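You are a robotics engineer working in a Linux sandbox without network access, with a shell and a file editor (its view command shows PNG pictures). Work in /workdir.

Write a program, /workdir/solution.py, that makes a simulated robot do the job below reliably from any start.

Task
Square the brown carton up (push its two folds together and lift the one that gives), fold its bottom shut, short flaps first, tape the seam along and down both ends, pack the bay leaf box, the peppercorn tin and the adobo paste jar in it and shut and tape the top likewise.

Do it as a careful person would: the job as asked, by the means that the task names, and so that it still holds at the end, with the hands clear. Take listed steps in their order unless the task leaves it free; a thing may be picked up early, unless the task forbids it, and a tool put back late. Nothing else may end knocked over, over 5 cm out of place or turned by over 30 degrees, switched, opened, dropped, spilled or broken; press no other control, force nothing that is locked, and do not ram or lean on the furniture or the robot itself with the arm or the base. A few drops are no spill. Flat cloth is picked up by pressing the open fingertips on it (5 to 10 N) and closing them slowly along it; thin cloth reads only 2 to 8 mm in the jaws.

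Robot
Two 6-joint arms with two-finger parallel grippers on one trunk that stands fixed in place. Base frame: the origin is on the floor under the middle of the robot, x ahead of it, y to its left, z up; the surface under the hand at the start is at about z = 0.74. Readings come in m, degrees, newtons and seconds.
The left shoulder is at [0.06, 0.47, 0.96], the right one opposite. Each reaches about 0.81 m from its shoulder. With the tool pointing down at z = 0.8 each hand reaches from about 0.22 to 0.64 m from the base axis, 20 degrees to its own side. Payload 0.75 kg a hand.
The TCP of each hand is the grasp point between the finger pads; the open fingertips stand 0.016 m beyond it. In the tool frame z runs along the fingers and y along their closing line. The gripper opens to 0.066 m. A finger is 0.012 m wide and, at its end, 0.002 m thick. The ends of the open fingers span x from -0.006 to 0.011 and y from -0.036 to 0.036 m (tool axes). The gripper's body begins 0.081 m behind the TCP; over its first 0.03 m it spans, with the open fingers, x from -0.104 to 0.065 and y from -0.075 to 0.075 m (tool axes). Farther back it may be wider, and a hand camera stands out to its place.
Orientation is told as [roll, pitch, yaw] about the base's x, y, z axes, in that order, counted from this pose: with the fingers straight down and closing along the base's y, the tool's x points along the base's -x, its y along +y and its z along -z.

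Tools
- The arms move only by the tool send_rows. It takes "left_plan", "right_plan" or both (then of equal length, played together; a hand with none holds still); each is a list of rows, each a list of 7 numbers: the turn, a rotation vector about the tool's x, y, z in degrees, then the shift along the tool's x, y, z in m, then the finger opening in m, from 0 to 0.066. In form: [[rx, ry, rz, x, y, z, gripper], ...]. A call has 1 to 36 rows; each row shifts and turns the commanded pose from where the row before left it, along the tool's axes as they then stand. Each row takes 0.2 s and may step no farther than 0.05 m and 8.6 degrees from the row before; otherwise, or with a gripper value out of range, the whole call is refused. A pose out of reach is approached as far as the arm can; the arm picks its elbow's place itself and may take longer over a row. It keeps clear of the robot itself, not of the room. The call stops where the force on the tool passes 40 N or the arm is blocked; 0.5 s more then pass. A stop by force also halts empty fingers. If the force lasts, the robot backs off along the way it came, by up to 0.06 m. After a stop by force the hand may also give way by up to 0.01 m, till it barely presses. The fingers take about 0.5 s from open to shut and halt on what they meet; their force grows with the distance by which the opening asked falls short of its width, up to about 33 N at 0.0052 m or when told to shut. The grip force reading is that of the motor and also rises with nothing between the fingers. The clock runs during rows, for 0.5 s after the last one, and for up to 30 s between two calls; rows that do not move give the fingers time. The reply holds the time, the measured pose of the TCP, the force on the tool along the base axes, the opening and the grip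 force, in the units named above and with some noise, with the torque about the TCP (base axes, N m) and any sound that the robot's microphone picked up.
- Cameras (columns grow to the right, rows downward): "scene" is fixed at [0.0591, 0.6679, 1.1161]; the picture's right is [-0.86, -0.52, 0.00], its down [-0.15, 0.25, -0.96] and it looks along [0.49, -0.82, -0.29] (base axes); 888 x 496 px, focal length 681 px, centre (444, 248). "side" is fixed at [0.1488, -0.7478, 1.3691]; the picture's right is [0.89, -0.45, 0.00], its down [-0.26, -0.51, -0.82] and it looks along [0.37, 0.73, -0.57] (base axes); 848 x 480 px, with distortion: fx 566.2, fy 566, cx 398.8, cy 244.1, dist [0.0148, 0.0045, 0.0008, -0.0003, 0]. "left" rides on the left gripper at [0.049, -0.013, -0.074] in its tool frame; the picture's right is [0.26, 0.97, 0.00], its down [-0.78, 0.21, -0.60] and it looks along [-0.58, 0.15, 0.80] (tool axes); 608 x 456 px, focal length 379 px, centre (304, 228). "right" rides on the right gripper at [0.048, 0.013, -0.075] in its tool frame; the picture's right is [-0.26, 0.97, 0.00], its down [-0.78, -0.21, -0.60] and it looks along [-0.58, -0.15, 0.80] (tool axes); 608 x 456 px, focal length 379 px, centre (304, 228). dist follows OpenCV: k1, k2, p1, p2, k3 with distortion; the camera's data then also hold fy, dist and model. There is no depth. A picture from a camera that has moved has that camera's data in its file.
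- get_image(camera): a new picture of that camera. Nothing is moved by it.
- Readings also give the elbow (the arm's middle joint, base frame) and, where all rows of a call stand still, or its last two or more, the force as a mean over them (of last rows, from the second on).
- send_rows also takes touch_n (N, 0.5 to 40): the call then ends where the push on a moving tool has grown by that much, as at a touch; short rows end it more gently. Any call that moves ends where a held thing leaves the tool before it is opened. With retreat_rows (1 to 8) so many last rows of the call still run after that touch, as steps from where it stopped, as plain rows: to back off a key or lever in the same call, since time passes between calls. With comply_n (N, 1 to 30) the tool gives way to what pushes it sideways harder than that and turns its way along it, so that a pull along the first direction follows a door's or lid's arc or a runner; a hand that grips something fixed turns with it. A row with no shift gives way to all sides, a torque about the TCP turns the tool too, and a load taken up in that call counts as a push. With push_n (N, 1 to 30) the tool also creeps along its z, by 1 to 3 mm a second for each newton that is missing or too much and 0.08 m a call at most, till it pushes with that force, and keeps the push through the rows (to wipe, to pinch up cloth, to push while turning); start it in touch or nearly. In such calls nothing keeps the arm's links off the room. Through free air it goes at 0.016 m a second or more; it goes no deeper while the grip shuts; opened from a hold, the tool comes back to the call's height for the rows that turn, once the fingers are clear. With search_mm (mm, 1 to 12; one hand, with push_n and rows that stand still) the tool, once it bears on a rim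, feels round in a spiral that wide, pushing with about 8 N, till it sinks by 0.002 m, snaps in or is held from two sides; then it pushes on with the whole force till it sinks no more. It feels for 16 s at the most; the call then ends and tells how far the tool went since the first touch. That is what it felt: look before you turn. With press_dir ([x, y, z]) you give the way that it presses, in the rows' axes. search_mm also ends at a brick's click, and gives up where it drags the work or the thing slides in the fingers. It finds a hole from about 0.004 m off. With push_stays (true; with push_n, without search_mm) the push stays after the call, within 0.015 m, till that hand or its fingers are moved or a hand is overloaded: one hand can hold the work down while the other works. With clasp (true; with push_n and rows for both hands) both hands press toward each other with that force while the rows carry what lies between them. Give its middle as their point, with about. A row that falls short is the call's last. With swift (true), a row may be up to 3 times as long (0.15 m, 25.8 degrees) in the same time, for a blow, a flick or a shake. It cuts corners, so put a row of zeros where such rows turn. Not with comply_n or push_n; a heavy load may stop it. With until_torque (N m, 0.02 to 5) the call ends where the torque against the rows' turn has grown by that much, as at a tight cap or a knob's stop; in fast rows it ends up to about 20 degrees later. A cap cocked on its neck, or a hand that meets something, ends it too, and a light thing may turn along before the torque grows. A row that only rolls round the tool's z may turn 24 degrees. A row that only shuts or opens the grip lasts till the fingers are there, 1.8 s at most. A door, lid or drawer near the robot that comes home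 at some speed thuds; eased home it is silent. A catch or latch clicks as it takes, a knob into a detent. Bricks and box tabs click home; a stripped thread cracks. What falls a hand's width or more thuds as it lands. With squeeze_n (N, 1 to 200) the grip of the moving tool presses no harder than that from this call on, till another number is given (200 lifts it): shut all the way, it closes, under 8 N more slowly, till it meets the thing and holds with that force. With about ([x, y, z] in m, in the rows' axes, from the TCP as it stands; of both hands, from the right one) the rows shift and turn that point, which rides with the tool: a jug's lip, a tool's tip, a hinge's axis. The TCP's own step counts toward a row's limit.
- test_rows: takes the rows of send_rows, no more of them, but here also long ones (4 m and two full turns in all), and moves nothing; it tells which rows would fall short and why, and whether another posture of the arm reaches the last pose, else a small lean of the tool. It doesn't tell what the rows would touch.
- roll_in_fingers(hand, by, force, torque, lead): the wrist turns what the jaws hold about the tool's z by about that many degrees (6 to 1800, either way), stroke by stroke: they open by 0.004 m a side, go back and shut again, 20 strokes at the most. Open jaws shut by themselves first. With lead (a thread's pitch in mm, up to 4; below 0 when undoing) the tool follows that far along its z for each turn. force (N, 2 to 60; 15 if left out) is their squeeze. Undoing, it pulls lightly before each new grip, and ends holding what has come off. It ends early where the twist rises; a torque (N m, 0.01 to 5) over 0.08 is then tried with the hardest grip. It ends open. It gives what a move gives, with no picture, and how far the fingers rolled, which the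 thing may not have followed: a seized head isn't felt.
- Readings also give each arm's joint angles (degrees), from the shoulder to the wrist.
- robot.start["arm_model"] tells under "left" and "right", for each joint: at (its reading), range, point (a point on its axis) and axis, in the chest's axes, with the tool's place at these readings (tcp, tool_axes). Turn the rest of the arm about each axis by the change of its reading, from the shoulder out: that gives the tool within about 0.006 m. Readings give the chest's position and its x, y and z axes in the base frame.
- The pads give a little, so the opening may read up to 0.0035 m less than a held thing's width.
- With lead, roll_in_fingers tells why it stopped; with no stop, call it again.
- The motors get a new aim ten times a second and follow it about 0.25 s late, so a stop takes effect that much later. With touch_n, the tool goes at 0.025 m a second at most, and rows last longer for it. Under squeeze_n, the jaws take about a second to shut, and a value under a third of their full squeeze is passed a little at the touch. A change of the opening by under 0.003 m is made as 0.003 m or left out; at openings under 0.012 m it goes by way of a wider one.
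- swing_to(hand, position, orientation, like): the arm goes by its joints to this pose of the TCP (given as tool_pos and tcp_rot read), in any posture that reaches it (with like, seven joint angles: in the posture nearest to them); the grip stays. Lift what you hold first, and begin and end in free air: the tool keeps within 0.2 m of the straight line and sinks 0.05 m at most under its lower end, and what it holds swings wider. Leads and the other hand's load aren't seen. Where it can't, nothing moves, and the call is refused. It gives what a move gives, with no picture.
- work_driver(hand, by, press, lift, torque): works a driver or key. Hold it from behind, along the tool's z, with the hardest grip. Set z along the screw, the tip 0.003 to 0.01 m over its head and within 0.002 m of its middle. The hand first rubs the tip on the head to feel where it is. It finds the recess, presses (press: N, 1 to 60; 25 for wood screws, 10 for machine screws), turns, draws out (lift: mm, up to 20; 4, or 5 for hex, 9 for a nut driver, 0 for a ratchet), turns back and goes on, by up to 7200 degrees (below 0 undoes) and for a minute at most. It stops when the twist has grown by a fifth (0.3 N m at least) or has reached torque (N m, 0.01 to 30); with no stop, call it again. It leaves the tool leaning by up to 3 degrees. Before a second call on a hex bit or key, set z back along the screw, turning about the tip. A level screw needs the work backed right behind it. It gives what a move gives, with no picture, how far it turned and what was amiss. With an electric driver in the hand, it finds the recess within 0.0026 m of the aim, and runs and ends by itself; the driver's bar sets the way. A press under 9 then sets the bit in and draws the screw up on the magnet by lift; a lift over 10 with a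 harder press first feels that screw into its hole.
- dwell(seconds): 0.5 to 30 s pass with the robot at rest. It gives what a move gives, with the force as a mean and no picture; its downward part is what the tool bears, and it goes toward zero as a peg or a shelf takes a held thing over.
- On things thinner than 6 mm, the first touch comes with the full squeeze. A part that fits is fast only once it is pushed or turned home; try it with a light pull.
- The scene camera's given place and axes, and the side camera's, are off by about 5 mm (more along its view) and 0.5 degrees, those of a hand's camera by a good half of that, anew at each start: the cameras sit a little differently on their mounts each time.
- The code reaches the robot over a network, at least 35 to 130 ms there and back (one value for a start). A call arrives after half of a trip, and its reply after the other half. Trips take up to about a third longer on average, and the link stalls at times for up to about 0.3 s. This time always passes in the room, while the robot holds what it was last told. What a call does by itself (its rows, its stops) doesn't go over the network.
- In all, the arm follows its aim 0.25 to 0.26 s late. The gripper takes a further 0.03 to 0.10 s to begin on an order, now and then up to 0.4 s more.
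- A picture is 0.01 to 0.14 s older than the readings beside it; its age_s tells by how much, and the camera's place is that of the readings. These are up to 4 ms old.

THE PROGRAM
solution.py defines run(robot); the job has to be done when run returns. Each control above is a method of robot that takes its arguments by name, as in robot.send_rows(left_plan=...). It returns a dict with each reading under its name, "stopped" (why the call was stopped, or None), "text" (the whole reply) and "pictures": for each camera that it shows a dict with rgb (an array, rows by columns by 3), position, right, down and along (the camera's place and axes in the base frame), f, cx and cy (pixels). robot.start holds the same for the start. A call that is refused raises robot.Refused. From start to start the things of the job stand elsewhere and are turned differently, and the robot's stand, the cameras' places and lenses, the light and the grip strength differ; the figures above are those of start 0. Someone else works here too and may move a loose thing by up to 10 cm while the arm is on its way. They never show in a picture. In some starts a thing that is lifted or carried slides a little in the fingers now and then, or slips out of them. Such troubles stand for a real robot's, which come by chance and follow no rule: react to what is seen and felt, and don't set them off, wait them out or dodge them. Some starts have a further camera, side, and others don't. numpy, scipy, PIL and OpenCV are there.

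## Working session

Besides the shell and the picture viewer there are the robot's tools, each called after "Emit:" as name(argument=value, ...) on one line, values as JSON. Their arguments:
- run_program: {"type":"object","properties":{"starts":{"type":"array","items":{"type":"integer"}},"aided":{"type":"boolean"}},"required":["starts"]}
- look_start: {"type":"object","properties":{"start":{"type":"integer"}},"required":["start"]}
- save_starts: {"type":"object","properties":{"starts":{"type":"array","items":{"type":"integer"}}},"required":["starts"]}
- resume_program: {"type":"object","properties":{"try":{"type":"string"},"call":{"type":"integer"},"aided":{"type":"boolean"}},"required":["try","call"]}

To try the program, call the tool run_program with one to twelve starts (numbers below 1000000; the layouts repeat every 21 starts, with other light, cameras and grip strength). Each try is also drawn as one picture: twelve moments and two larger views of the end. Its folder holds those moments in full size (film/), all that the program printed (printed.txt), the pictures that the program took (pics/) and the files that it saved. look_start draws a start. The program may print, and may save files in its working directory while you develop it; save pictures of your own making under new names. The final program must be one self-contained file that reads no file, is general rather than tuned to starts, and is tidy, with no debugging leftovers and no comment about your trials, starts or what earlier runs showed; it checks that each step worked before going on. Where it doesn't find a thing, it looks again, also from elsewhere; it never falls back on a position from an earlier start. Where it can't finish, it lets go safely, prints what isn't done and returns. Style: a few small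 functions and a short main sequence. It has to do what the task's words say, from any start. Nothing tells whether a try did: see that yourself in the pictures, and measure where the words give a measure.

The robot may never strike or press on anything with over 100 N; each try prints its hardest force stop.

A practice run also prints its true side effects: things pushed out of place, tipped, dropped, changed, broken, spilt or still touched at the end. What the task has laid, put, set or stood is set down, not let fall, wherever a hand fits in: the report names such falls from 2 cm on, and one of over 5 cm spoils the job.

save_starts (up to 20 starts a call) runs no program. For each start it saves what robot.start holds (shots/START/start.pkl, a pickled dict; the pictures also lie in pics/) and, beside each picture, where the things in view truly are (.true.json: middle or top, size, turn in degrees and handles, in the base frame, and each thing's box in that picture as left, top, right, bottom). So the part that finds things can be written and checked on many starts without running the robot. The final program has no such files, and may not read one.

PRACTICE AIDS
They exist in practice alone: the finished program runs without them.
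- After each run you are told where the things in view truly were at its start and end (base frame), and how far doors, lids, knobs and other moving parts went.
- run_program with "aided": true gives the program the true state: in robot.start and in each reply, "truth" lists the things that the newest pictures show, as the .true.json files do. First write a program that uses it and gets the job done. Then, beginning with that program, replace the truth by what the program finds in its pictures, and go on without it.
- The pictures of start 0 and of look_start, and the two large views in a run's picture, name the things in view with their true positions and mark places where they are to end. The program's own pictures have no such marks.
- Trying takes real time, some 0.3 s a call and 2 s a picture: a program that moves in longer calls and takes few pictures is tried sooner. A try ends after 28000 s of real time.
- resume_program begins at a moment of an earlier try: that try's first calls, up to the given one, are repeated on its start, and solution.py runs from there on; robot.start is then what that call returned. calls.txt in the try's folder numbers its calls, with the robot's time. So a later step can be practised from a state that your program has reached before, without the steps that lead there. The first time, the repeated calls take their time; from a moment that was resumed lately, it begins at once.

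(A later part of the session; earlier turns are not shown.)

```bash
cd /workdir; cat src/a_geo.py src/b_arm.py
```

```text
import itertools
import math
from collections import namedtuple

import cv2
import numpy as np
from scipy.ndimage import map_coordinates
from scipy.optimize import least_squares
from scipy.spatial.transform import Rotation

X, Y, Z = np.eye(3)
NONE = np.zeros(3)
TABLE = 0.74
OPEN = 0.066


class Trouble(Exception):
    """A step cannot be finished."""


# ---------------------------------------------------------------- geometry

def V(*values):
    return np.array(values, float)


def unit(v):
    return np.asarray(v, float) / np.linalg.norm(v)


def spin(vector):
    """Rotation matrix of a rotation vector in radians."""
    return Rotation.from_rotvec(vector).as_matrix()


def turn(axis, degrees):
    return spin(unit(axis) * math.radians(degrees))


def rotvec(R):
    return Rotation.from_matrix(R).as_rotvec()


def angle_between(A, B):
    return math.degrees(math.acos(min(1, max(-1, (np.sum(A * B) - 1) / 2))))


def frame(z, x):
    """Axes whose z is given and whose x is as near to the given one as can be."""
    z = unit(z)
    x = unit(x - z * (x @ z))
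    return np.column_stack([x, np.cross(z, x), z])


def rx(a):
    c, s = math.cos(a), math.sin(a)
    return np.array([[1, 0, 0], [0, c, -s], [0, s, c]])


def ry(a):
    c, s = math.cos(a), math.sin(a)
    return np.array([[c, 0, s], [0, 1, 0], [-s, 0, c]])


def rz(a):
    c, s = math.cos(a), math.sin(a)
    return np.array([[c, -s, 0], [s, c, 0], [0, 0, 1]])


def sind(degrees):
    return math.sin(math.radians(degrees))


def cosd(degrees):
    return math.cos(math.radians(degrees))


def heading(azimuth):
    return V(cosd(azimuth), sind(azimuth), 0)


def bearing(vector):
    return math.degrees(math.atan2(vector[1], vector[0]))


def block(x, y, z):
    return np.array(list(itertools.product(x, y, z)))


def drum(x, y, radius, z):
    return np.array([V(x, y, height) + radius * heading(azimuth) for azimuth in range(0, 360, 15) for height in z])


class Site:
    """A level frame. On the carton, u runs along its length to the right and v away from the robot."""

    def __init__(self, place, yaw):
        self.place, self.yaw, self.axes = np.array(place, float), float(yaw), rz(math.radians(yaw))
        self.u, self.v = self.axes.T[:2]

    def at(self, u, v, z=0):
        return self.place + self.axes @ V(u, v, z)

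    def moved(self, u=0, v=0, z=0, yaw=0):
        return Site(self.at(u, v, z), self.yaw + yaw)

    def points(self, local):
        return self.place + local @ self.axes.T

    def near(self, other, distance, degrees):
        return np.linalg.norm(self.place - other.place) < distance and abs(self.yaw - other.yaw) < degrees

    def toward(self, other, share):
        return Site(self.place + (other.place - self.place) * share, self.yaw + (other.yaw - self.yaw) * share)


# ---------------------------------------------------------------- kinematics

DOWN = np.diag([-1.0, 1.0, -1.0])
SHOULDER = {'left': V(0.06, 0.47, 0.96), 'right': V(0.06, -0.47, 0.96)}
JOINT_SIGNS = {'left': V(-1, 1, 1, -1, 1, -1), 'right': V(1, 1, 1, 1, 1, 1)}
JOINT_MIN = np.radians([-172, -102, 4, -170, -102, -170])
JOINT_MAX = np.radians([172, 68, 175, 170, 123, 170])
STIFFNESS = V(80, 160, 280, 85, 250, 13)
UPPER_ARM, FOREARM, HAND = V(0.06, 0, 0.3), 0.3, 0.1997
FLANGE = np.array([[0, 0, 1.0], [0, 1, 0], [-1, 0, 0]])


def chain(side, q):
    """The tool's place and axes, and a point on each joint's axis with its direction."""
    R1 = rz(q[0])
    R3 = R1 @ ry(q[1] + q[2] - math.pi / 2)
    R4 = R3 @ rx(q[3])
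    R6 = R4 @ ry(q[4]) @ rx(q[5])
    shoulder = SHOULDER[side]
    elbow = shoulder + R1 @ ry(q[1]) @ UPPER_ARM
    wrist = elbow + R3[:, 0] * FOREARM
    points = np.array([shoulder, shoulder, elbow, wrist, wrist, wrist])
    axes = np.array([Z, R1[:, 1], R1[:, 1], R3[:, 0], R4[:, 1], R6[:, 0]])
    return wrist + R6[:, 0] * HAND, R6 @ FLANGE, points, axes


def pointing(azimuth, tilt):
    """Tool axes: tilted from straight down toward an azimuth."""
    return rz(math.radians(azimuth)) @ ry(math.radians(-tilt)) @ DOWN


def forward(side, q):
    return chain(side, q)[:2]


def jacobian(side, q):
    p, _, points, axes = chain(side, q)
    return np.vstack([np.cross(axes, p - points).T, axes.T])


def posture(side, p, R, near=None):
    """Joint angles for a pose, with the wrist bent the way nearest to near; None out of reach."""
    d = p - R[:, 2] * HAND - SHOULDER[side]
    span, upper = np.linalg.norm(d), np.linalg.norm(UPPER_ARM)
    if not 0.1 < span < upper + FOREARM - 0.004:
        return None
    crank = math.atan2(UPPER_ARM[0], UPPER_ARM[2])
    rise = math.acos((upper ** 2 + span ** 2 - FOREARM ** 2) / (2 * upper * span))
    bend = math.acos((span ** 2 - upper ** 2 - FOREARM ** 2) / (2 * upper * FOREARM))
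    arm = [math.atan2(d[1], d[0]), math.atan2(math.hypot(d[0], d[1]), d[2]) - rise - crank, bend + crank]
    M = (rz(arm[0]) @ ry(arm[1] + arm[2] - math.pi / 2)).T @ R @ FLANGE.T
    ways = [V(*arm, math.atan2(s * M[1, 0], -s * M[2, 0]), s * math.acos(min(1, max(-1, M[0, 0]))),
              math.atan2(s * M[0, 1], s * M[0, 2])) for s in (1, -1)]
    return ways[0] if near is None else min(ways, key=lambda way: np.abs(way - near).sum())


def inverse(side, p, R, near=None):
    """Likewise, but None also beyond the joints' limits."""
    q = posture(side, p, R, near)
    return q if q is not None and np.all(q > JOINT_MIN) and np.all(q < JOINT_MAX) else None


def refine(side, q, p, R):
    """Joint angles close to q that agree with a finely measured pose."""
    p0, R0 = forward(side, q)
    J = jacobian(side, q) * V(1, 1, 1, 0.1, 0.1, 0.1)[:, None]
    return q + np.linalg.solve(J.T @ J + 1e-4 * np.eye(6), J.T @ np.r_[p - p0, 0.1 * rotvec(R @ R0.T)])


def lag(side, q, way):
    """How far the soft joints stay behind their aim: sag under the links' weight, and friction."""
    _, R, points, axes = chain(side, q)
    load = np.zeros(6)
    for joint, centre, mass in ((1, points[1:3].mean(0), 0.8), (2, points[2:4].mean(0), 0.75),
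                                (5, points[3] + 0.09 * R[:, 2], 0.7)):
        load[:joint + 1] += (axes * np.cross(centre - points, -9.81 * mass * Z)).sum(1)[:joint + 1]
    friction = V(0.1, 0.25 + 0.085 * abs(load[1]), 0.45, 0.33, 0.3, 0.25)
    return np.radians(V(0, 0.13, 0.1, 0.4, 0.35, 0) * load - way * friction)


# ---------------------------------------------------------------- arms

TIP = V(0.002, 0, 0.016)
EASY_WRIST = V(0, 0, 1.5, 0, 1.5, 0)


def with_tip(point, axes, grip=0, push=NONE, tip=TIP):
    """The pose (place, axes, opening, push) that has a point of the fingers at a point of the room."""
    return point - axes @ tip, axes, grip, push


def raised(pose, height):
    return pose[0] + Z * height, pose[1], pose[2], NONE


def way_out(arm):
    """Poses that take a hand's push off, back it away a little and lift it as far as the arm reaches."""
    p, R = arm.at
    back = p - R[:, 2] * V(0.015, 0.015, 0)
    top = V(*back[:2], max(p[2] + 0.02, min(p[2] + 0.17, 1.05)))
    for _ in range(20):
        if np.linalg.norm(top - R[:, 2] * HAND - SHOULDER[arm.side]) > 0.57:
            top = top + 0.01 * unit((SHOULDER[arm.side] - top) * V(1, 1, 0))
    return [(point, R, arm.grip, NONE) for point in (back, top)]


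class Arm:
    """One arm. Poses are true ones: the errors of the readings are allowed for."""

    def __init__(self, side, reply):
        self.side = side
        self.errors = np.zeros(12)      # joint offsets, then shift and turn of the camera on its mount
        self.grey = np.zeros(2)         # the tint that the table has in its camera
        self.way = np.zeros(6)          # the direction in which each joint last moved
        self.trim = np.zeros(6)         # how much each joint was measured to lag beyond the model
        self.grip, self.push = OPEN, np.zeros(3)
        self.load = (0.0, np.zeros(3))  # mass in the hand, and its centre in the tool's frame
        self.lever = np.zeros(3)        # where the push acts, in the tool's frame
        self.read(reply)
        self.aim = (forward(side, self.reading)[0] + V(0.001, 0, 0.0055), DOWN)
        self.target = self.reading.copy()

    def read(self, reply):
        get = lambda name: np.array(reply[f'{self.side}_{name}'], float)
        q = np.radians(np.delete(get('joint angles'), 2)) * JOINT_SIGNS[self.side]
        R = Rotation.from_euler('xyz', get('tcp_rot'), degrees=True).as_matrix() @ DOWN
        self.reading = refine(self.side, q, get('tool_pos'), R)
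        self.force, self.opening = get('wrist_force'), float(get('opening'))

    @property
    def at(self):
        return forward(self.side, self.reading + self.errors[:6])

    @property
    def goal(self):
        return forward(self.side, self.target + self.errors[:6])

    @property
    def pose(self):
        return (*self.goal, self.grip, self.push)

    def point(self, local):
        """Where a point of the tool is."""
        p, R = self.at
        return p + R @ local

    def solve(self, p, R, near=None):
        q = inverse(self.side, p, R, self.target + self.errors[:6] if near is None else near)
        if q is None:
            raise Trouble(f'the {self.side} hand cannot reach {np.round(p, 3)}')
        return q

    def strain(self):
        """How far the soft joints give under the hand's push and load."""
        weight, R = 9.81 * self.load[0] * Z, self.goal[1]
        wrench = np.r_[self.push + weight, np.cross(R @ self.load[1], weight) + np.cross(R @ self.lever, self.push)]
        return jacobian(self.side, self.target).T @ wrench / STIFFNESS

    def command(self):
        return forward(self.side, self.target - lag(self.side, self.target, self.way) - self.trim + self.strain())

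    def row(self, p, R, grip, push):
        """The row that takes the commanded pose to where it must be for the hand to push so at p, R."""
        q = self.solve(p, R) - self.errors[:6]
        self.way = np.clip(self.way + (q - self.target) / math.radians(0.4), -1, 1)
        self.target, self.grip, self.push = q, grip, push
        (p, R), (p0, R0) = self.command(), self.aim
        twist, shift = np.degrees(rotvec(R0.T @ R)), R0.T @ (p - p0)
        twist *= min(1, 8.5 / (np.linalg.norm(twist) + 1e-9))
        shift *= min(1, 0.049 / (np.linalg.norm(shift) + 1e-9))
        self.aim = (p0 + R0 @ shift, R0 @ spin(np.radians(twist)))
        return [float(value) for value in (*twist, *shift, grip)]

    def compliance(self):
        """How far the hand gives to a force, as a matrix."""
        J = jacobian(self.side, self.target)[:3]
        return J / STIFFNESS @ J.T

    def miss(self):
        return self.goal[0] - self.at[0]

    def halted(self):
        """After a stop the commanded pose is the measured one."""
        self.target, self.push = self.reading.copy(), np.zeros(3)
        self.trim[:] = 0
        self.aim = self.command()

    def line(self, *keys, step=0.03, after=None):
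        """Poses along straight lines through keys (place, axes, opening, push); None keeps a value."""
        poses = list(after or [])
        for key in keys:
            p0, R0, _, f0 = last = poses[-1] if poses else self.pose
            p1, R1, grip, f1 = (old if new is None else new for new, old in zip((*key, None, None, None), last))
            twist = rotvec(R0.T @ R1)
            n = math.ceil(max(np.linalg.norm(p1 - p0) / step, angle_between(R0, R1) / 6.5,
                              np.linalg.norm(f1 - f0) / 4, 1) - 1e-6)
            poses += [(p0 + (p1 - p0) * t, R0 @ spin(twist * t), grip, f0 + (f1 - f0) * t)
                      for t in np.arange(1, n + 1) / n]
        return poses

    def swing(self, p, R, grip, near):
        """Poses along an even move of the joints; where the wrist passes through straight, it moves alone."""
        first, last = self.target + self.errors[:6], self.solve(p, R, near)
        keys = [first, last]
        if first[4] * last[4] < 0:
            straight = first + (last - first) * first[4] / (first[4] - last[4])
            keys[1:1] = [straight + np.eye(6)[4] * np.clip(q[4], -0.23, 0.15) for q in (first, last)]
        poses = []
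        for q0, q1 in zip(keys, keys[1:]):
            fine = [forward(self.side, q0 + (q1 - q0) * t) for t in np.linspace(0, 1, 21)]
            pace = max(max(np.linalg.norm(a[0] - b[0]) / 0.035, angle_between(a[1], b[1]) / 7)
                       for a, b in zip(fine, fine[1:]))
            n = max(1, math.ceil(pace * 20), math.ceil(np.abs(q1 - q0).max() / 0.2))
            poses += [(*forward(self.side, q0 + (q1 - q0) * i / n), grip, NONE) for i in range(1, n + 1)]
        return poses


class Rig:
    """Both arms and their cameras."""

    def __init__(self, robot):
        self.robot = robot
        self.arms = self.left, self.right = Arm('left', robot.start), Arm('right', robot.start)
        self.heard = ''

    def move(self, left=None, right=None, shortfall=0.012, **options):
        """Plays lists of poses; a hand that is stopped, or falls short by more than is allowed, is trouble."""
        paths = {arm: path for arm, path in ((self.left, left), (self.right, right)) if path}
        count = max(map(len, paths.values()))
        for first in range(0, count, 36):
            rows = range(first, min(count, first + 36))
            plans = {arm.side + '_plan': [arm.row(*path[min(i, len(path) - 1)]) for i in rows]
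                     for arm, path in paths.items()}
            reply = self.robot.send_rows(**plans, **options)
            self.left.read(reply)
            self.right.read(reply)
            self.heard = reply.get('heard', '')
            halted = [arm for arm in paths if reply['stopped']
                      or f'{arm.side} hand out of reach' in reply['text'] and np.linalg.norm(arm.miss()) > shortfall]
            for arm in halted:
                arm.halted()
            if halted:
                raise Trouble(reply['stopped'] or f'the {halted[0].side} hand fell short')

    def go(self, left, right, step=0.03):
        """Moves each hand that is given a pose there along a straight line."""
        self.move(*[pose and arm.line(pose, step=step) for arm, pose in zip(self.arms, (left, right))])

    def travel(self, left, right, near=(EASY_WRIST, EASY_WRIST)):
        """Swings each hand that is given a pose there through free air, and sees that it arrives."""
        paths = [pose and arm.swing(*pose[:3], like) for arm, pose, like in zip(self.arms, (left, right), near)]
        self.move(*paths, shortfall=np.inf)
        for arm, path in zip(self.arms, paths):
            if path and (np.abs(arm.reading - arm.target).max() > 0.2 or np.linalg.norm(arm.miss()) > 0.02):
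                say('    REPOSTURE', arm.side, np.degrees(arm.reading - arm.target).round())
                self.anchor(arm)

    def anchor(self, arm):
        """Gives an arm its commanded pose and posture outright, where rows only add to the last."""
        p, R = arm.command()
        try:
            reply = self.robot.swing_to(
                hand=arm.side, position=p.tolist(),
                orientation=Rotation.from_matrix(R @ DOWN).as_euler('xyz', degrees=True).tolist(),
                like=np.insert(np.degrees(arm.target * JOINT_SIGNS[arm.side]), 2, 0).tolist())
        except self.robot.Refused as refusal:
            arm.halted()
            raise Trouble(f'the {arm.side} arm cannot swing: {refusal}') from None
        arm.aim = p, R
        arm.read(reply)

    def follow(self, hands, angles, strength=1.15):
        """Bends a flap by the poses hands(angle, strength), and adapts the strength to how the flap keeps up."""
        for angle in angles:
            pushes = [strong[3] - weak[3] for weak, strong in zip(hands(angle, 0), hands(angle, 1))]
            for _ in range(3):
                self.go(*hands(angle, strength), 0.007)
                behind = sum(push @ arm.miss() for arm, push in zip(self.arms, pushes))
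                give = sum(push @ arm.compliance() @ push for arm, push in zip(self.arms, pushes))
                show(f'follow {angle} k{strength:.2f} lag{1000 * behind / np.linalg.norm(pushes, axis=1).max():.0f}')
                strength = np.clip(strength + np.clip(0.6 * behind / give, -0.25, 0.2), 0.5, 1.9)
                if behind < 0.007 * np.linalg.norm(pushes, axis=1).max():
                    break
        return strength

    def one(self, arm, path, **options):
        self.move(**{arm.side: path}, **options)

    def wait(self, seconds):
        reply = self.robot.dwell(seconds=seconds)
        for arm in self.arms:
            arm.read(reply)

    def settle(self, *arms, within=0.0015):
        """Corrects hands in free air till they are where they were sent."""
        for _ in range(3):
            again = {}
            for arm in arms:
                if np.linalg.norm(arm.miss()) > within:
                    miss = arm.reading - arm.target
                    wrong = np.abs(miss) > np.radians([0.08, 0.08, 0.08, 0.3, 0.15, 0.6])
                    arm.trim += miss * wrong
                    arm.way[wrong] = -np.sign(miss[wrong])
                    again[arm.side] = [arm.pose]
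            if not again:
                break
            self.move(**again)

    def look(self, arm):
        return View(arm, self.robot.get_image(camera=arm.side)['pictures'][arm.side])
```

```bash
cd /workdir; cat src/c_see.py src/d_survey.py src/d_things.py
```

```text
# ---------------------------------------------------------------- pictures

def mount(side):
    """Place and axes (right, down, along) of a hand camera in the tool's frame."""
    s = 1 if side == 'left' else -1
    return V(0.0484, -0.0126 * s, -0.0741), frame(V(-0.5775, 0.153 * s, 0.802), V(0.2565 * s, 0.9665, 0))


def camera_pose(side, q, errors):
    p, R = forward(side, q + errors[:6])
    place, axes = mount(side)
    return p + R @ (place + errors[6:9]), R @ spin(errors[9:]) @ axes


def looking(side, eye, spot, roll):
    """A pose that puts the camera at eye, or as near as the arm reaches, with spot in the free part of the picture."""
    place, axes = mount(side)
    for share, rolled in itertools.product(np.arange(0, 0.6, 0.06), (0, 40, -40, 80, -80)):
        point = eye + (SHOULDER[side] - eye) * V(share, share, 0)
        along = unit(spot - point)
        R = frame(along, np.cross(heading(roll + rolled), along)) @ rx(math.radians(-8)) @ axes.T
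        p = point - R @ place
        if np.linalg.norm(p - R[:, 2] * HAND - SHOULDER[side]) < 0.572 and inverse(side, p, R) is not None:
            break
    return p, R, OPEN


def finger_points(opening):
    """Points on the hull of each finger, in the tool's frame."""
    finger = np.vstack([block((-0.002 - 0.02 * t, 0.007 + 0.026 * t), opening / 2 + V(0.003 * t, 0.002 + 0.022 * t), [z])
                        for t, z in ((0, 0.016), (0.25, 0.003), (0.5, -0.01), (1, -0.036), (1, -0.06))])
    return finger, finger * V(1, -1, 1)


def disc(radius):
    return cv2.getStructuringElement(cv2.MORPH_ELLIPSE, (2 * radius + 1,) * 2)


def sample(image, pixels, outside=0):
    return map_coordinates(image, [pixels[..., 1], pixels[..., 0]], order=1, cval=outside)


class View:
    """A picture from a hand camera."""

    def __init__(self, arm, picture):
        self.arm = arm
        self.focal, self.centre = picture['f'], V(picture['cx'], picture['cy']) - 0.5
        place, axes = mount(arm.side)
        R = np.column_stack([picture['right'], picture['down'], picture['along']]) @ axes.T
        self.q = refine(arm.side, arm.reading, picture['position'] - R @ place, R)
        self.rgb = cv2.GaussianBlur(picture['rgb'].astype(np.float32), (0, 0), 0.7)
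        self.hidden = np.ones(self.rgb.shape[:2], np.float32)
        self.hidden[3:-3, 3:-3] = 0
        for corners in finger_points(arm.opening):
            hull = cv2.convexHull(self.pixels(corners, (place, axes)).astype(np.int32))
            cv2.fillConvexPoly(self.hidden, hull, 1)
            cv2.polylines(self.hidden, [hull], True, 1, 34)

    @property
    def pose(self):
        return camera_pose(self.arm.side, self.q, self.arm.errors)

    def pixels(self, points, pose=None):
        place, axes = pose or self.pose
        seen = (points - place) @ axes
        return seen[..., :2] / np.maximum(seen[..., 2:], 0.005) * self.focal + self.centre

    def tint(self, blur=1.0):
        """Log ratios of red to green and of green to blue: colour whatever the brightness."""
        return -np.diff(np.log(cv2.GaussianBlur(self.rgb, (0, 0), blur) + 2), axis=2)

    def commonest(self, low, high):
        """The commonest tint within a range."""
        tints = self.tint(1.5)[(self.hidden == 0) & (self.rgb.mean(2) > 45)]
        bins = [np.arange(a, b, 0.01) for a, b in zip(low, high)]
        counts = cv2.GaussianBlur(np.histogram2d(*tints.T, bins)[0], (0, 0), 1.5, borderType=cv2.BORDER_CONSTANT)
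        return V(*low) + 0.01 * (V(*np.unravel_index(counts.argmax(), counts.shape)) + 0.5)

    def likeness(self, tint, spread):
        """From 0 to 1: how near each pixel comes to a tint."""
        return np.exp(-(((self.tint() - tint) / spread) ** 2).sum(2) / 2).astype(np.float32) * (self.rgb.max(2) > 22)

    def marks(self, colour):
        """From -1 to 1: whether each pixel has a colour; 0 where it is hidden or dark."""
        low, high, least, bridge = colour
        tint = self.tint() - self.arm.grey
        hue, strength = np.degrees(np.arctan2(tint[..., 1], tint[..., 0])), np.linalg.norm(tint, axis=2)
        marks = np.where((hue > low) & (hue < high), np.clip(3 * (strength / least - 1), -1, 1), -1)
        marks = cv2.morphologyEx(marks.astype(np.float32), cv2.MORPH_CLOSE, disc(bridge))
        return marks * (1 - self.hidden) * np.clip(self.rgb.max(2) / 20 - 1, 0, 1)

    def cover(self, bodies, pose):
        """The pixels that convex bodies, each given by its corners, would cover."""
        mask = np.zeros(self.hidden.shape, np.uint8)
        for corners in bodies:
            cv2.fillConvexPoly(mask, cv2.convexHull((self.pixels(corners, pose) * 16).astype(np.int32)), 1, shift=4)
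        return mask

    def from_above(self, image, height, middle, size, cell):
        """image laid out on a level plane (rows along x, columns along y), zero where it is hidden."""
        steps = np.arange(-size, size + cell / 2, cell)
        grid = np.stack(np.broadcast_arrays(middle[0] + steps[:, None], middle[1] + steps, height), -1)
        return sample(image * (1 - self.hidden), self.pixels(grid)).astype(np.float32), grid


def best_match(plan, grid, bodies, yaws, rim):
    """Score and site at which the ground plan of convex bodies, with a rim of something else, best matches a plan view."""
    cell = grid[1, 0, 0] - grid[0, 0, 0]
    half = round((np.linalg.norm(np.vstack(bodies)[:, :2], axis=1).max() + rim) / cell)
    best = (-np.inf, None)
    for yaw in yaws:
        shape = np.zeros((2 * half + 1,) * 2, np.float32)
        for body in bodies:
            cells = Site(NONE, yaw).points(body)[:, 1::-1] / cell + half
            cv2.fillConvexPoly(shape, cv2.convexHull((cells * 16).astype(np.int32)), 1, shift=4)
        kernel = 2 * shape - cv2.dilate(shape, disc(round(rim / cell)))
        scores = cv2.filter2D(plan, -1, kernel, borderType=cv2.BORDER_CONSTANT) / np.abs(kernel).sum()
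        at = np.unravel_index(scores.argmax(), scores.shape)
        if scores[at] > best[0]:
            best = (scores[at], Site(V(*grid[at][:2], TABLE), yaw))
    return best


def find_edges(view, image, pixels, normals, reach, least):
    """Along each normal, the pixel where image drops most, and whether the drop is clear."""
    steps = np.arange(-reach, reach + 0.01, 0.25 if reach < 5 else 0.5)
    line = pixels[:, None] + normals[:, None] * steps[:, None]
    drop = sample(image, line - normals[:, None]) - sample(image, line + normals[:, None])
    drop[sample(view.hidden, line, 1) > 0] = 0
    at = drop.argmax(1)
    return line[np.arange(len(line)), at], (drop.max(1) > least) & (at > 0) & (at < len(steps) - 1)


def climb(score, x, steps):
    """Pattern search for the x with the highest score."""
    best = score(x)
    for size in (1, 0.5, 0.25, 0.12):
        for _ in range(15):
            before = x
            for step in np.diag(steps * size)[steps != 0]:
                for trial in (x + step, x - step):
                    if (value := score(trial)) > best:
                        x, best = trial, value
                        break
            if x is before:
                break
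    return x


def outline(view, bodies):
    """Points on the outline of convex bodies, as a mix of their corners; and the outward direction at each."""
    corners, mixes, normals, first = view.pixels(np.vstack(bodies)), [], [], 0
    for body in bodies:
        hull = first + cv2.convexHull(corners[first:first + len(body)].astype(np.float32), returnPoints=False).ravel()
        first += len(body)
        for a, b in zip(hull, np.roll(hull, -1)):
            side = corners[b] - corners[a]
            count = round(np.linalg.norm(side) / 5)
            for share in (np.arange(count) + 0.5) / max(count, 1):
                mixes.append(np.bincount([a, b], [1 - share, share], len(corners)))
                normals.append(unit(side[::-1] * V(1, -1)))
    mixes, normals = np.reshape(mixes, (-1, len(corners))), np.reshape(normals, (-1, 2))
    outer = sample(view.cover(bodies, view.pose), mixes @ corners + 2 * normals) == 0
    keep = outer & (sample(view.hidden, mixes @ corners, 1) == 0)
    return mixes[keep], normals[keep]


def fit_outline(views, colour, bodies, guess, doubt):
    """Numbers (x, y, yaw, ...) for which bodies() has the outline of a colour.

    Also returns the share of the outline that is seen there, and by how many pixels the colour prevails within it.
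    """
    marks, poses = [view.marks(colour) for view in views], [view.pose for view in views]
    x, doubt = V(*guess), V(*doubt)

    def overlap(x):
        parts = bodies(x)
        return sum(cv2.sumElems(cv2.copyTo(image, view.cover(parts, pose)))[0]
                   for view, pose, image in zip(views, poses, marks))

    def misses(x):
        corners = np.vstack(bodies(x))
        return np.concatenate([((mixes @ view.pixels(corners, pose) - found) * normals).sum(1)
                               for view, pose, (mixes, found, normals) in zip(views, poses, edges)])

    x = climb(overlap, x, doubt / 2 * ((np.arange(len(x)) < 3) | (doubt > 10)))
    for reach in (14, 8, 4, 3):
        edges, count = [], 0
        for view, image in zip(views, marks):
            mixes, normals = outline(view, bodies(x))
            found, clear = find_edges(view, image, mixes @ view.pixels(np.vstack(bodies(x))), normals, reach, 0.4)
            edges.append((mixes[clear], found[clear], normals[clear]))
            count += len(mixes)
        scaled = least_squares(lambda y: np.r_[misses(guess + y * doubt), 3 * y], (x - guess) / (doubt + 1e-9),
                               loss='soft_l1' if reach > 5 else 'cauchy', f_scale=1.5, xtol=1e-3, ftol=1e-4).x
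        x = guess + scaled * doubt
    return x, (np.abs(misses(x)) < 2.5).sum() / max(count, 20), overlap(x)


# ---------------------------------------------------------------- the flat carton, and calibration on it

LONG, WIDE, HIGH, FLAP, BOARD = 0.22, 0.15, 0.101, 0.076, 0.0035
CARD_SPREAD = V(0.05, 0.07)


def flat_outline():
    """Points on the flat carton's upper edges, and the outward direction at each.

    The frame stands on the table under the middle of the front wall, x toward the right fold.
    """
    edges = [((-0.11, 0.046), (-0.11, -0.046)), ((0.26, -0.046), (0.26, 0.046))]
    for left, right, end in ((-0.107, 0.037, 0.123), (0.043, 0.257, 0.127)):
        corners = [(right, 0.052), (right, end), (left, end), (left, 0.052)]
        for a, b in zip(corners, corners[1:]):
            edges += [(a, b), ((b[0], -b[1]), (a[0], -a[1]))]
    points, outward = [], []
    for a, b in np.array(edges):
        n = int(np.linalg.norm(b - a) / 0.006)
        for t in (np.arange(n) + 0.5) / n:
            x, y = a + (b - a) * t
            points.append((x, y, min(0.0125, 0.0081 + 0.035 * (x + 0.11))))
            outward.append(unit(np.cross(np.r_[b - a, 0], Z)))
    return np.array(points), np.array(outward)


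def spot_flat(view):
    """The flat carton's rough site in a picture, or None."""
    card = view.likeness(view.commonest((0.17, 0.3), (0.5, 0.62)), CARD_SPREAD)
    plan, grid = view.from_above(2 * card - 1, TABLE + 0.01, V(0.45, -0.15), 0.5, 0.005)
    score, middle = best_match(plan, grid, [block((-0.183, 0.183), (-0.123, 0.123), [0])], range(-180, 0, 3), 0.03)
    return middle.moved(u=-0.075) if score > 0.25 else None


def locate_camera(view):
    """The camera's pose in the flat carton's frame and the covariance of that, or None."""
    rough = spot_flat(view)
    if rough is None:
        return None
    B, (place, axes) = rough.axes, view.pose
    pose = lambda x: (B.T @ (place - rough.place) + x[:3], spin(x[3:]) @ B.T @ axes)
    points, outward = flat_outline()
    slot = (np.abs(points[:, 0] - 0.04) < 0.004) & (np.abs(outward[:, 0]) > 0.5)
    warmth, x = view.rgb[..., 0] - view.rgb[..., 2], np.zeros(6)
    for reach in (28, 15, 8, 4, 2.5, 2.5):
        pixels = view.pixels(points, pose(x))
        along = view.pixels(points + 0.001 * np.cross(Z, outward), pose(x)) - pixels
        normals = along[:, ::-1] * V(-1, 1) / np.linalg.norm(along, axis=1)[:, None]
        found, clear = find_edges(view, warmth, pixels, normals, reach, 8)
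        clear &= ~slot | (reach < 10)
        miss = lambda x: ((view.pixels(points[clear], pose(x)) - found[clear]) * normals[clear]).sum(1)
        fit = least_squares(lambda x: np.r_[miss(x), x[:3] / 0.02, x[3:] / 0.06], x,
                            loss='cauchy', f_scale=max(0.5, reach / 6))
        x = fit.x
    return (*pose(x), np.linalg.inv(fit.jac.T @ fit.jac)) if (np.abs(miss(x)) < 0.8).sum() > 70 else None


ERROR_SIZES = np.r_[np.radians([1.5, 0.5, 0.5, 3, 2, 3]), [0.003] * 3, np.radians([0.3] * 3)]


def adjust(sightings, rough):
    """Errors of both arms and the carton's site that explain all sightings, and each one's misfit."""
    weights = [np.linalg.cholesky(np.linalg.inv(0.5 * spread + np.diag([4e-4] * 3 + [1.2e-3] * 3) ** 2)).T
               for _, (_, _, spread) in sightings]

    def unpack(x):
        errors = {'left': x[:12] * ERROR_SIZES, 'right': x[12:24] * ERROR_SIZES}
        return errors, rough.moved(0.05 * x[24], 0.05 * x[25], 0, 10 * x[26])

    def misfits(x):
        errors, flat = unpack(x)
        for (view, (eye, axes, _)), weight in zip(sightings, weights):
            p, R = camera_pose(view.arm.side, view.q, errors[view.arm.side])
            yield weight @ np.r_[(p - flat.place) @ flat.axes - eye, rotvec(flat.axes.T @ R @ axes.T)]

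    x = least_squares(lambda x: np.concatenate([*misfits(x), x]), np.zeros(27), loss='soft_l1', f_scale=2).x
    return *unpack(x), np.array([np.linalg.norm(m) for m in misfits(x)])


PARKED = {'left': V(0.33, 0.42, 1.08), 'right': V(0.33, -0.56, 1.08)}
CALIBRATION_VIEWS = {
    'right': [((0.40, -0.06, 1.05), 160), ((0.24, -0.19, 1.07), 40), ((0.26, -0.03, 1.05), -70),
              ((0.30, -0.54, 1.03), -40), ((0.34, -0.52, 1.02), -140)],
    'left': [((0.22, 0.06, 1.08), 50), ((0.45, 0.07, 1.02), 60), ((0.27, 0.02, 1.04), -70),
             ((0.36, -0.07, 1.05), 180), ((0.48, 0.22, 1.03), -100)]}


def send(rig, arm, pose):
    rig.travel(*[pose if other is arm else None for other in rig.arms])


def park(rig, arm):
    send(rig, arm, (PARKED[arm.side], DOWN, OPEN))


def view_from(rig, arm, eye, spot, roll=0):
    send(rig, arm, looking(arm.side, V(*eye), spot, roll))
    return rig.look(arm)


def calibrate(rig):
    """Finds the flat carton, and from several views of it the errors of both arms. Returns its site and the views."""
    park(rig, rig.left)
    for y in (-0.24, -0.05, -0.42, -0.24):
        rough = spot_flat(view_from(rig, rig.right, (0.3, y, 1.17), V(0.42, y, TABLE), 90))
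        if not rough:
            continue
        views = []
        for arm in (rig.right, rig.left):
            own = [view_from(rig, arm, eye, rough.at(0.07, 0), roll) for eye, roll in CALIBRATION_VIEWS[arm.side]]
            arm.grey = np.median([view.commonest((-0.12, -0.05), (0.2, 0.3)) for view in own], axis=0)
            views += own
            park(rig, arm)
        sightings = [(view, found) for view in views if (found := locate_camera(view))]
        errors, flat, misfits = adjust(sightings, rough)
        say('    misfits', misfits.round(1), errors)
        if (misfits < 10).sum() >= 7:
            for arm in rig.arms:
                arm.errors = errors[arm.side]
            return flat, views
    raise Trouble('the flat carton was not found')


# ---------------------------------------------------------------- finding things

END, SIDE_WALL = 0.1135, 0.0785                  # from the carton's middle to the outside of its walls
MIDDLE = {'lying': 0.0785, 'inverted': 0.126, 'upright': 0.054}    # height of its middle over the table
RIM = 0.051                                      # from its middle to the creases of the flaps

# Hues from and to and least strength, against the table's tint; the pixels of print that are bridged.
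Colour = namedtuple('Colour', 'low high least bridge', defaults=[0])
CARD = Colour(35, 85, 0.17)

# bodies: the parts that have the colour; hull: half length, half width, rounding and height; period: of its yaw
Kind = namedtuple('Kind', 'name colour bodies hull period')
BAY = Kind('bay leaf box', Colour(115, 165, 0.07, 6), [block((-0.045, 0.045), (-0.025, 0.025), [0.04])],
           (0.045, 0.025, 0, 0.04), 180)
TIN = Kind('peppercorn tin', Colour(-8, 22, 0.5), [drum(0, 0, 0.022, [0.044])], (0, 0, 0.0265, 0.045), 0)
JAR = Kind('adobo paste jar', Colour(64, 92, 0.5), [drum(0, 0, 0.025, (0.036, 0.044))], (0, 0, 0.0265, 0.045), 0)
TRAY = Kind('tray', Colour(-25, 22, 0.16), [block((-0.085, 0.085), (-0.13, 0.13), (0, 0.013))], (0.07, 0.115, 0.015, 0.014), 180)
GUN = Kind('tape gun', Colour(-8, 76, 0.55), [drum(0.036, 0.01, 0.054, (0.005, 0.053)),
                                         block((-0.153, -0.026), (-0.028, -0.007), (0.014, 0.044))],
           (0.124, 0.033, 0.03, 0.06), 360)
FLAT = Kind('flat carton', CARD, [block((-0.184, 0.184), (-0.125, 0.125), (0.001, 0.01))], (0.185, 0.127, 0, 0.013), 180)
BOX = Kind('carton', CARD, None, (END, SIDE_WALL, 0.005, 0.185), 180)


def refit(views, kind, rough, least=0.35):
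    """The site near a rough one at which a thing's outline is seen, or None."""
    site = lambda x: Site(V(x[0], x[1], TABLE), x[2])
    x, share, _ = fit_outline(views, kind.colour, lambda x: [site(x).points(body) for body in kind.bodies],
                              (*rough.place[:2], rough.yaw), (0.02, 0.02, 15 * (kind.period > 0)))
    told(kind, site(x), f'share {share:.2f} views {len(views)}')
    return site(x) if share > least else None


def find(views, kind, middle, size):
    """The rough site of a thing within a square round a middle, or None."""
    height = TABLE + np.vstack(kind.bodies)[:, 2].max()
    plans, grids = zip(*[view.from_above(view.marks(kind.colour), height, middle, size, 0.004) for view in views])
    plan = sum(plans) / np.maximum(1, sum(np.abs(plan) for plan in plans))
    score, rough = best_match(plan, grids[0], kind.bodies, range(-180, kind.period - 179, 10), 0.012)
    say('      found', kind.name, '%.2f' % score) if score < 0.45 else None
    return rough if score > 0.2 else None


def look_for(rig, arm, kind, near):
    """Finds a thing from two sides above its last site; failing that, from higher up and from round about."""
    views = []
    for du, dv, height in ((0, 0, 0), (0, 0, 0), (0, 0, 0.1), (0, 0.12, 0.1), (0, -0.12, 0.1), (-0.12, 0, 0.1), (0.12, 0, 0.1)):
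        spot = near.place + V(du, dv, 0.03)
        away = bearing(spot - SHOULDER[arm.side])
        eye = spot + Z * (0.29 + height + min(kind.hull[0], 0.08)) - 0.08 * heading(away + 55 * (-1) ** len(views))
        views.append(view_from(rig, arm, eye, spot, away))
        rough = len(views) > 1 and find(views[-2:], kind, spot, 0.16 + kind.hull[0])
        if rough and (site := refit(views[-2:], kind, rough)):
            return site
    raise Trouble(f'the {kind.name} was not found')


def hover_over(rig, arm, kind, site, pose):
    """Brings the hand to a pose over a thing, and sees from there that the thing is still where it was."""
    rig.one(arm, arm.line(pose))
    seen = refit([rig.look(arm)], kind, site, 0.15)
    if not seen or not seen.near(site, 0.015, 10):
        raise Trouble(f'the {kind.name} has moved')
    return seen


# Angles of the left, right, near and far flap.
STANDING, SHORT_IN, NEAR_IN, AJAR, SHUT = (0, 0, 0, 0), (66, 66, 0, 0), (87, 87, 45, 0), (87, 87, 50, 50), (90, 90, 90, 90)


class Carton(namedtuple('Carton', 'site lie flaps open_below skew')):
    """The carton as it is, or may be: flaps are the upper ones, and skew is 90 when it is flat."""

    @property
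    def rim(self):
        return self.site.moved(z=MIDDLE[self.lie] + RIM)

    def but(self, **changes):
        return self._replace(**changes)

    def bodies(self):
        """The corners of the walls and of each flap that stands out from them."""
        bodies = [block((-END, END), (-SIDE_WALL, SIDE_WALL), (-RIM - 0.001, RIM + 0.001))]
        for azimuth, angle in zip((0, 180, 90, -90), self.flaps):
            half, reach, sunk = (0.108, 0.0765, 0) if azimuth % 180 else (0.073, 0.1115, 0.003)
            for side, fold in [(1, angle)] + [(-1, 0)] * self.open_below:
                flap = block((-0.002, 0.0015), (-half, half), (0, FLAP)) @ ry(math.radians(fold)).T
                bodies.append(Site(NONE, azimuth).points(flap + V(-reach, 0, RIM - sunk)) * V(1, 1, side))
        if self.lie == 'lying':
            rise = V(sind(self.skew), 0, cosd(self.skew))
            shape, middle = np.array([X, -rise, Y]), Z * BOARD + rise * WIDE / 2
        else:
            shape, middle = np.array([X, heading(90 - self.skew), Z]), Z * MIDDLE[self.lie]
        return [self.site.points(body @ shape + middle) for body in bodies]


def carton_views(rig, arms, carton):
    """Pictures of the carton from above its left and its right end."""
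    eyes = {rig.left: V(-0.09, 0.2, 0.36), rig.right: V(-0.05, -0.22, 0.36)}
    spot = carton.site.at(0, 0, MIDDLE[carton.lie] + 0.02)
    rig.travel(*[arm in arms and looking(arm.side, spot + eyes[arm], spot, bearing(-eyes[arm])) for arm in rig.arms])
    return [rig.look(arm) for arm in arms]


def fit_carton(views, guess):
    """How well the pictures bear a guess out (pixels, and share of the outline), and the guess with its site and skew refined."""
    at = lambda x: guess.but(site=Site(V(x[0], x[1], TABLE), x[2]), skew=x[3])
    loose = guess.open_below * (15 if guess.lie == 'lying' else 0.7)
    x, share, pixels = fit_outline(views, CARD, lambda x: at(x).but(flaps=x[4:]).bodies(),
                                   (*guess.site.place[:2], guess.site.yaw, guess.skew, *guess.flaps),
                                   (0.05, 0.05, 20, loose, *[0.1 if guess.flaps == SHUT else 8] * 4))
    FITS.append(f'{guess.lie[:3]}/{guess.site.yaw:.0f}/{x[3]:.1f}/{"/".join("%.0f" % a for a in x[4:])} {share:.2f} {pixels / 1000:.1f}k')
    return pixels, share, at(x)


def slot_width(view, rim):
    """How wide the dark slot between the long flaps is."""
    points = rim.points(block(np.linspace(-0.02, 0.02, 9), np.arange(-0.04, 0.04, 0.001), [0.002]))
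    light = np.median(sample(view.rgb.mean(2), view.pixels(points)).reshape(9, -1), axis=0)
    return 0.001 * (light < 0.5 * np.percentile(light, 80)).sum()


def bare_length(view, rim, line):
    """How much of a line on the carton, in steps of 4 mm, looks like the card on either side of it: no tape."""
    shades = np.dstack([np.log(view.rgb.mean(2) + 2), view.tint()]).transpose(2, 0, 1)

    def strip(*offsets):
        pixels = view.pixels(rim.points(np.array(line) + Y * V(*offsets)[:, None, None]))
        return np.median([sample(shade, pixels) for shade in shades], axis=1)
    contrast = np.mean([np.linalg.norm(strip(*side * V(0.005, 0.01, 0.015)) - strip(*side * V(0.033, 0.037, 0.041)), axis=0)
                        for side in (-1, 1)], axis=0)
    say('      contrast', (contrast * 100).astype(int))
    return 0.004 * (contrast < 0.07).sum()


def is_taped(rig, rim):
    """Whether tape is seen all along the right half of the seam, and down the end wall below it."""
    view = view_from(rig, rig.right, rim.at(0.33, 0, 0.17), rim.at(END, 0, -0.01), rim.yaw + 180)
    seam = bare_length(view, rim, [(u, 0, 0.003) for u in np.arange(0, 0.106, 0.004)])
    wall = bare_length(view, rim, [(END, 0, -z) for z in np.arange(0.008, 0.038, 0.004)])
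    say('    tape gaps', seam, wall)
    return seam < 0.01 and wall < 0.006


def bare_depth(view, middle):
    """How far ahead the table is bare behind a point, short of anything coloured that stands there."""
    plan, grid = view.from_above(view.marks(Colour(-180, 180, 0.13)), TABLE, middle, 0.2, 0.004)
    strip = plan[:, np.abs(grid[0, :, 1] - middle[1]) < 0.085]
    taken = ((strip >= 0).mean(1) > 0.15) & (grid[:, 0, 0] > middle[0])
    return grid[taken, 0, 0].min(initial=middle[0] + 0.2) - 0.045
```

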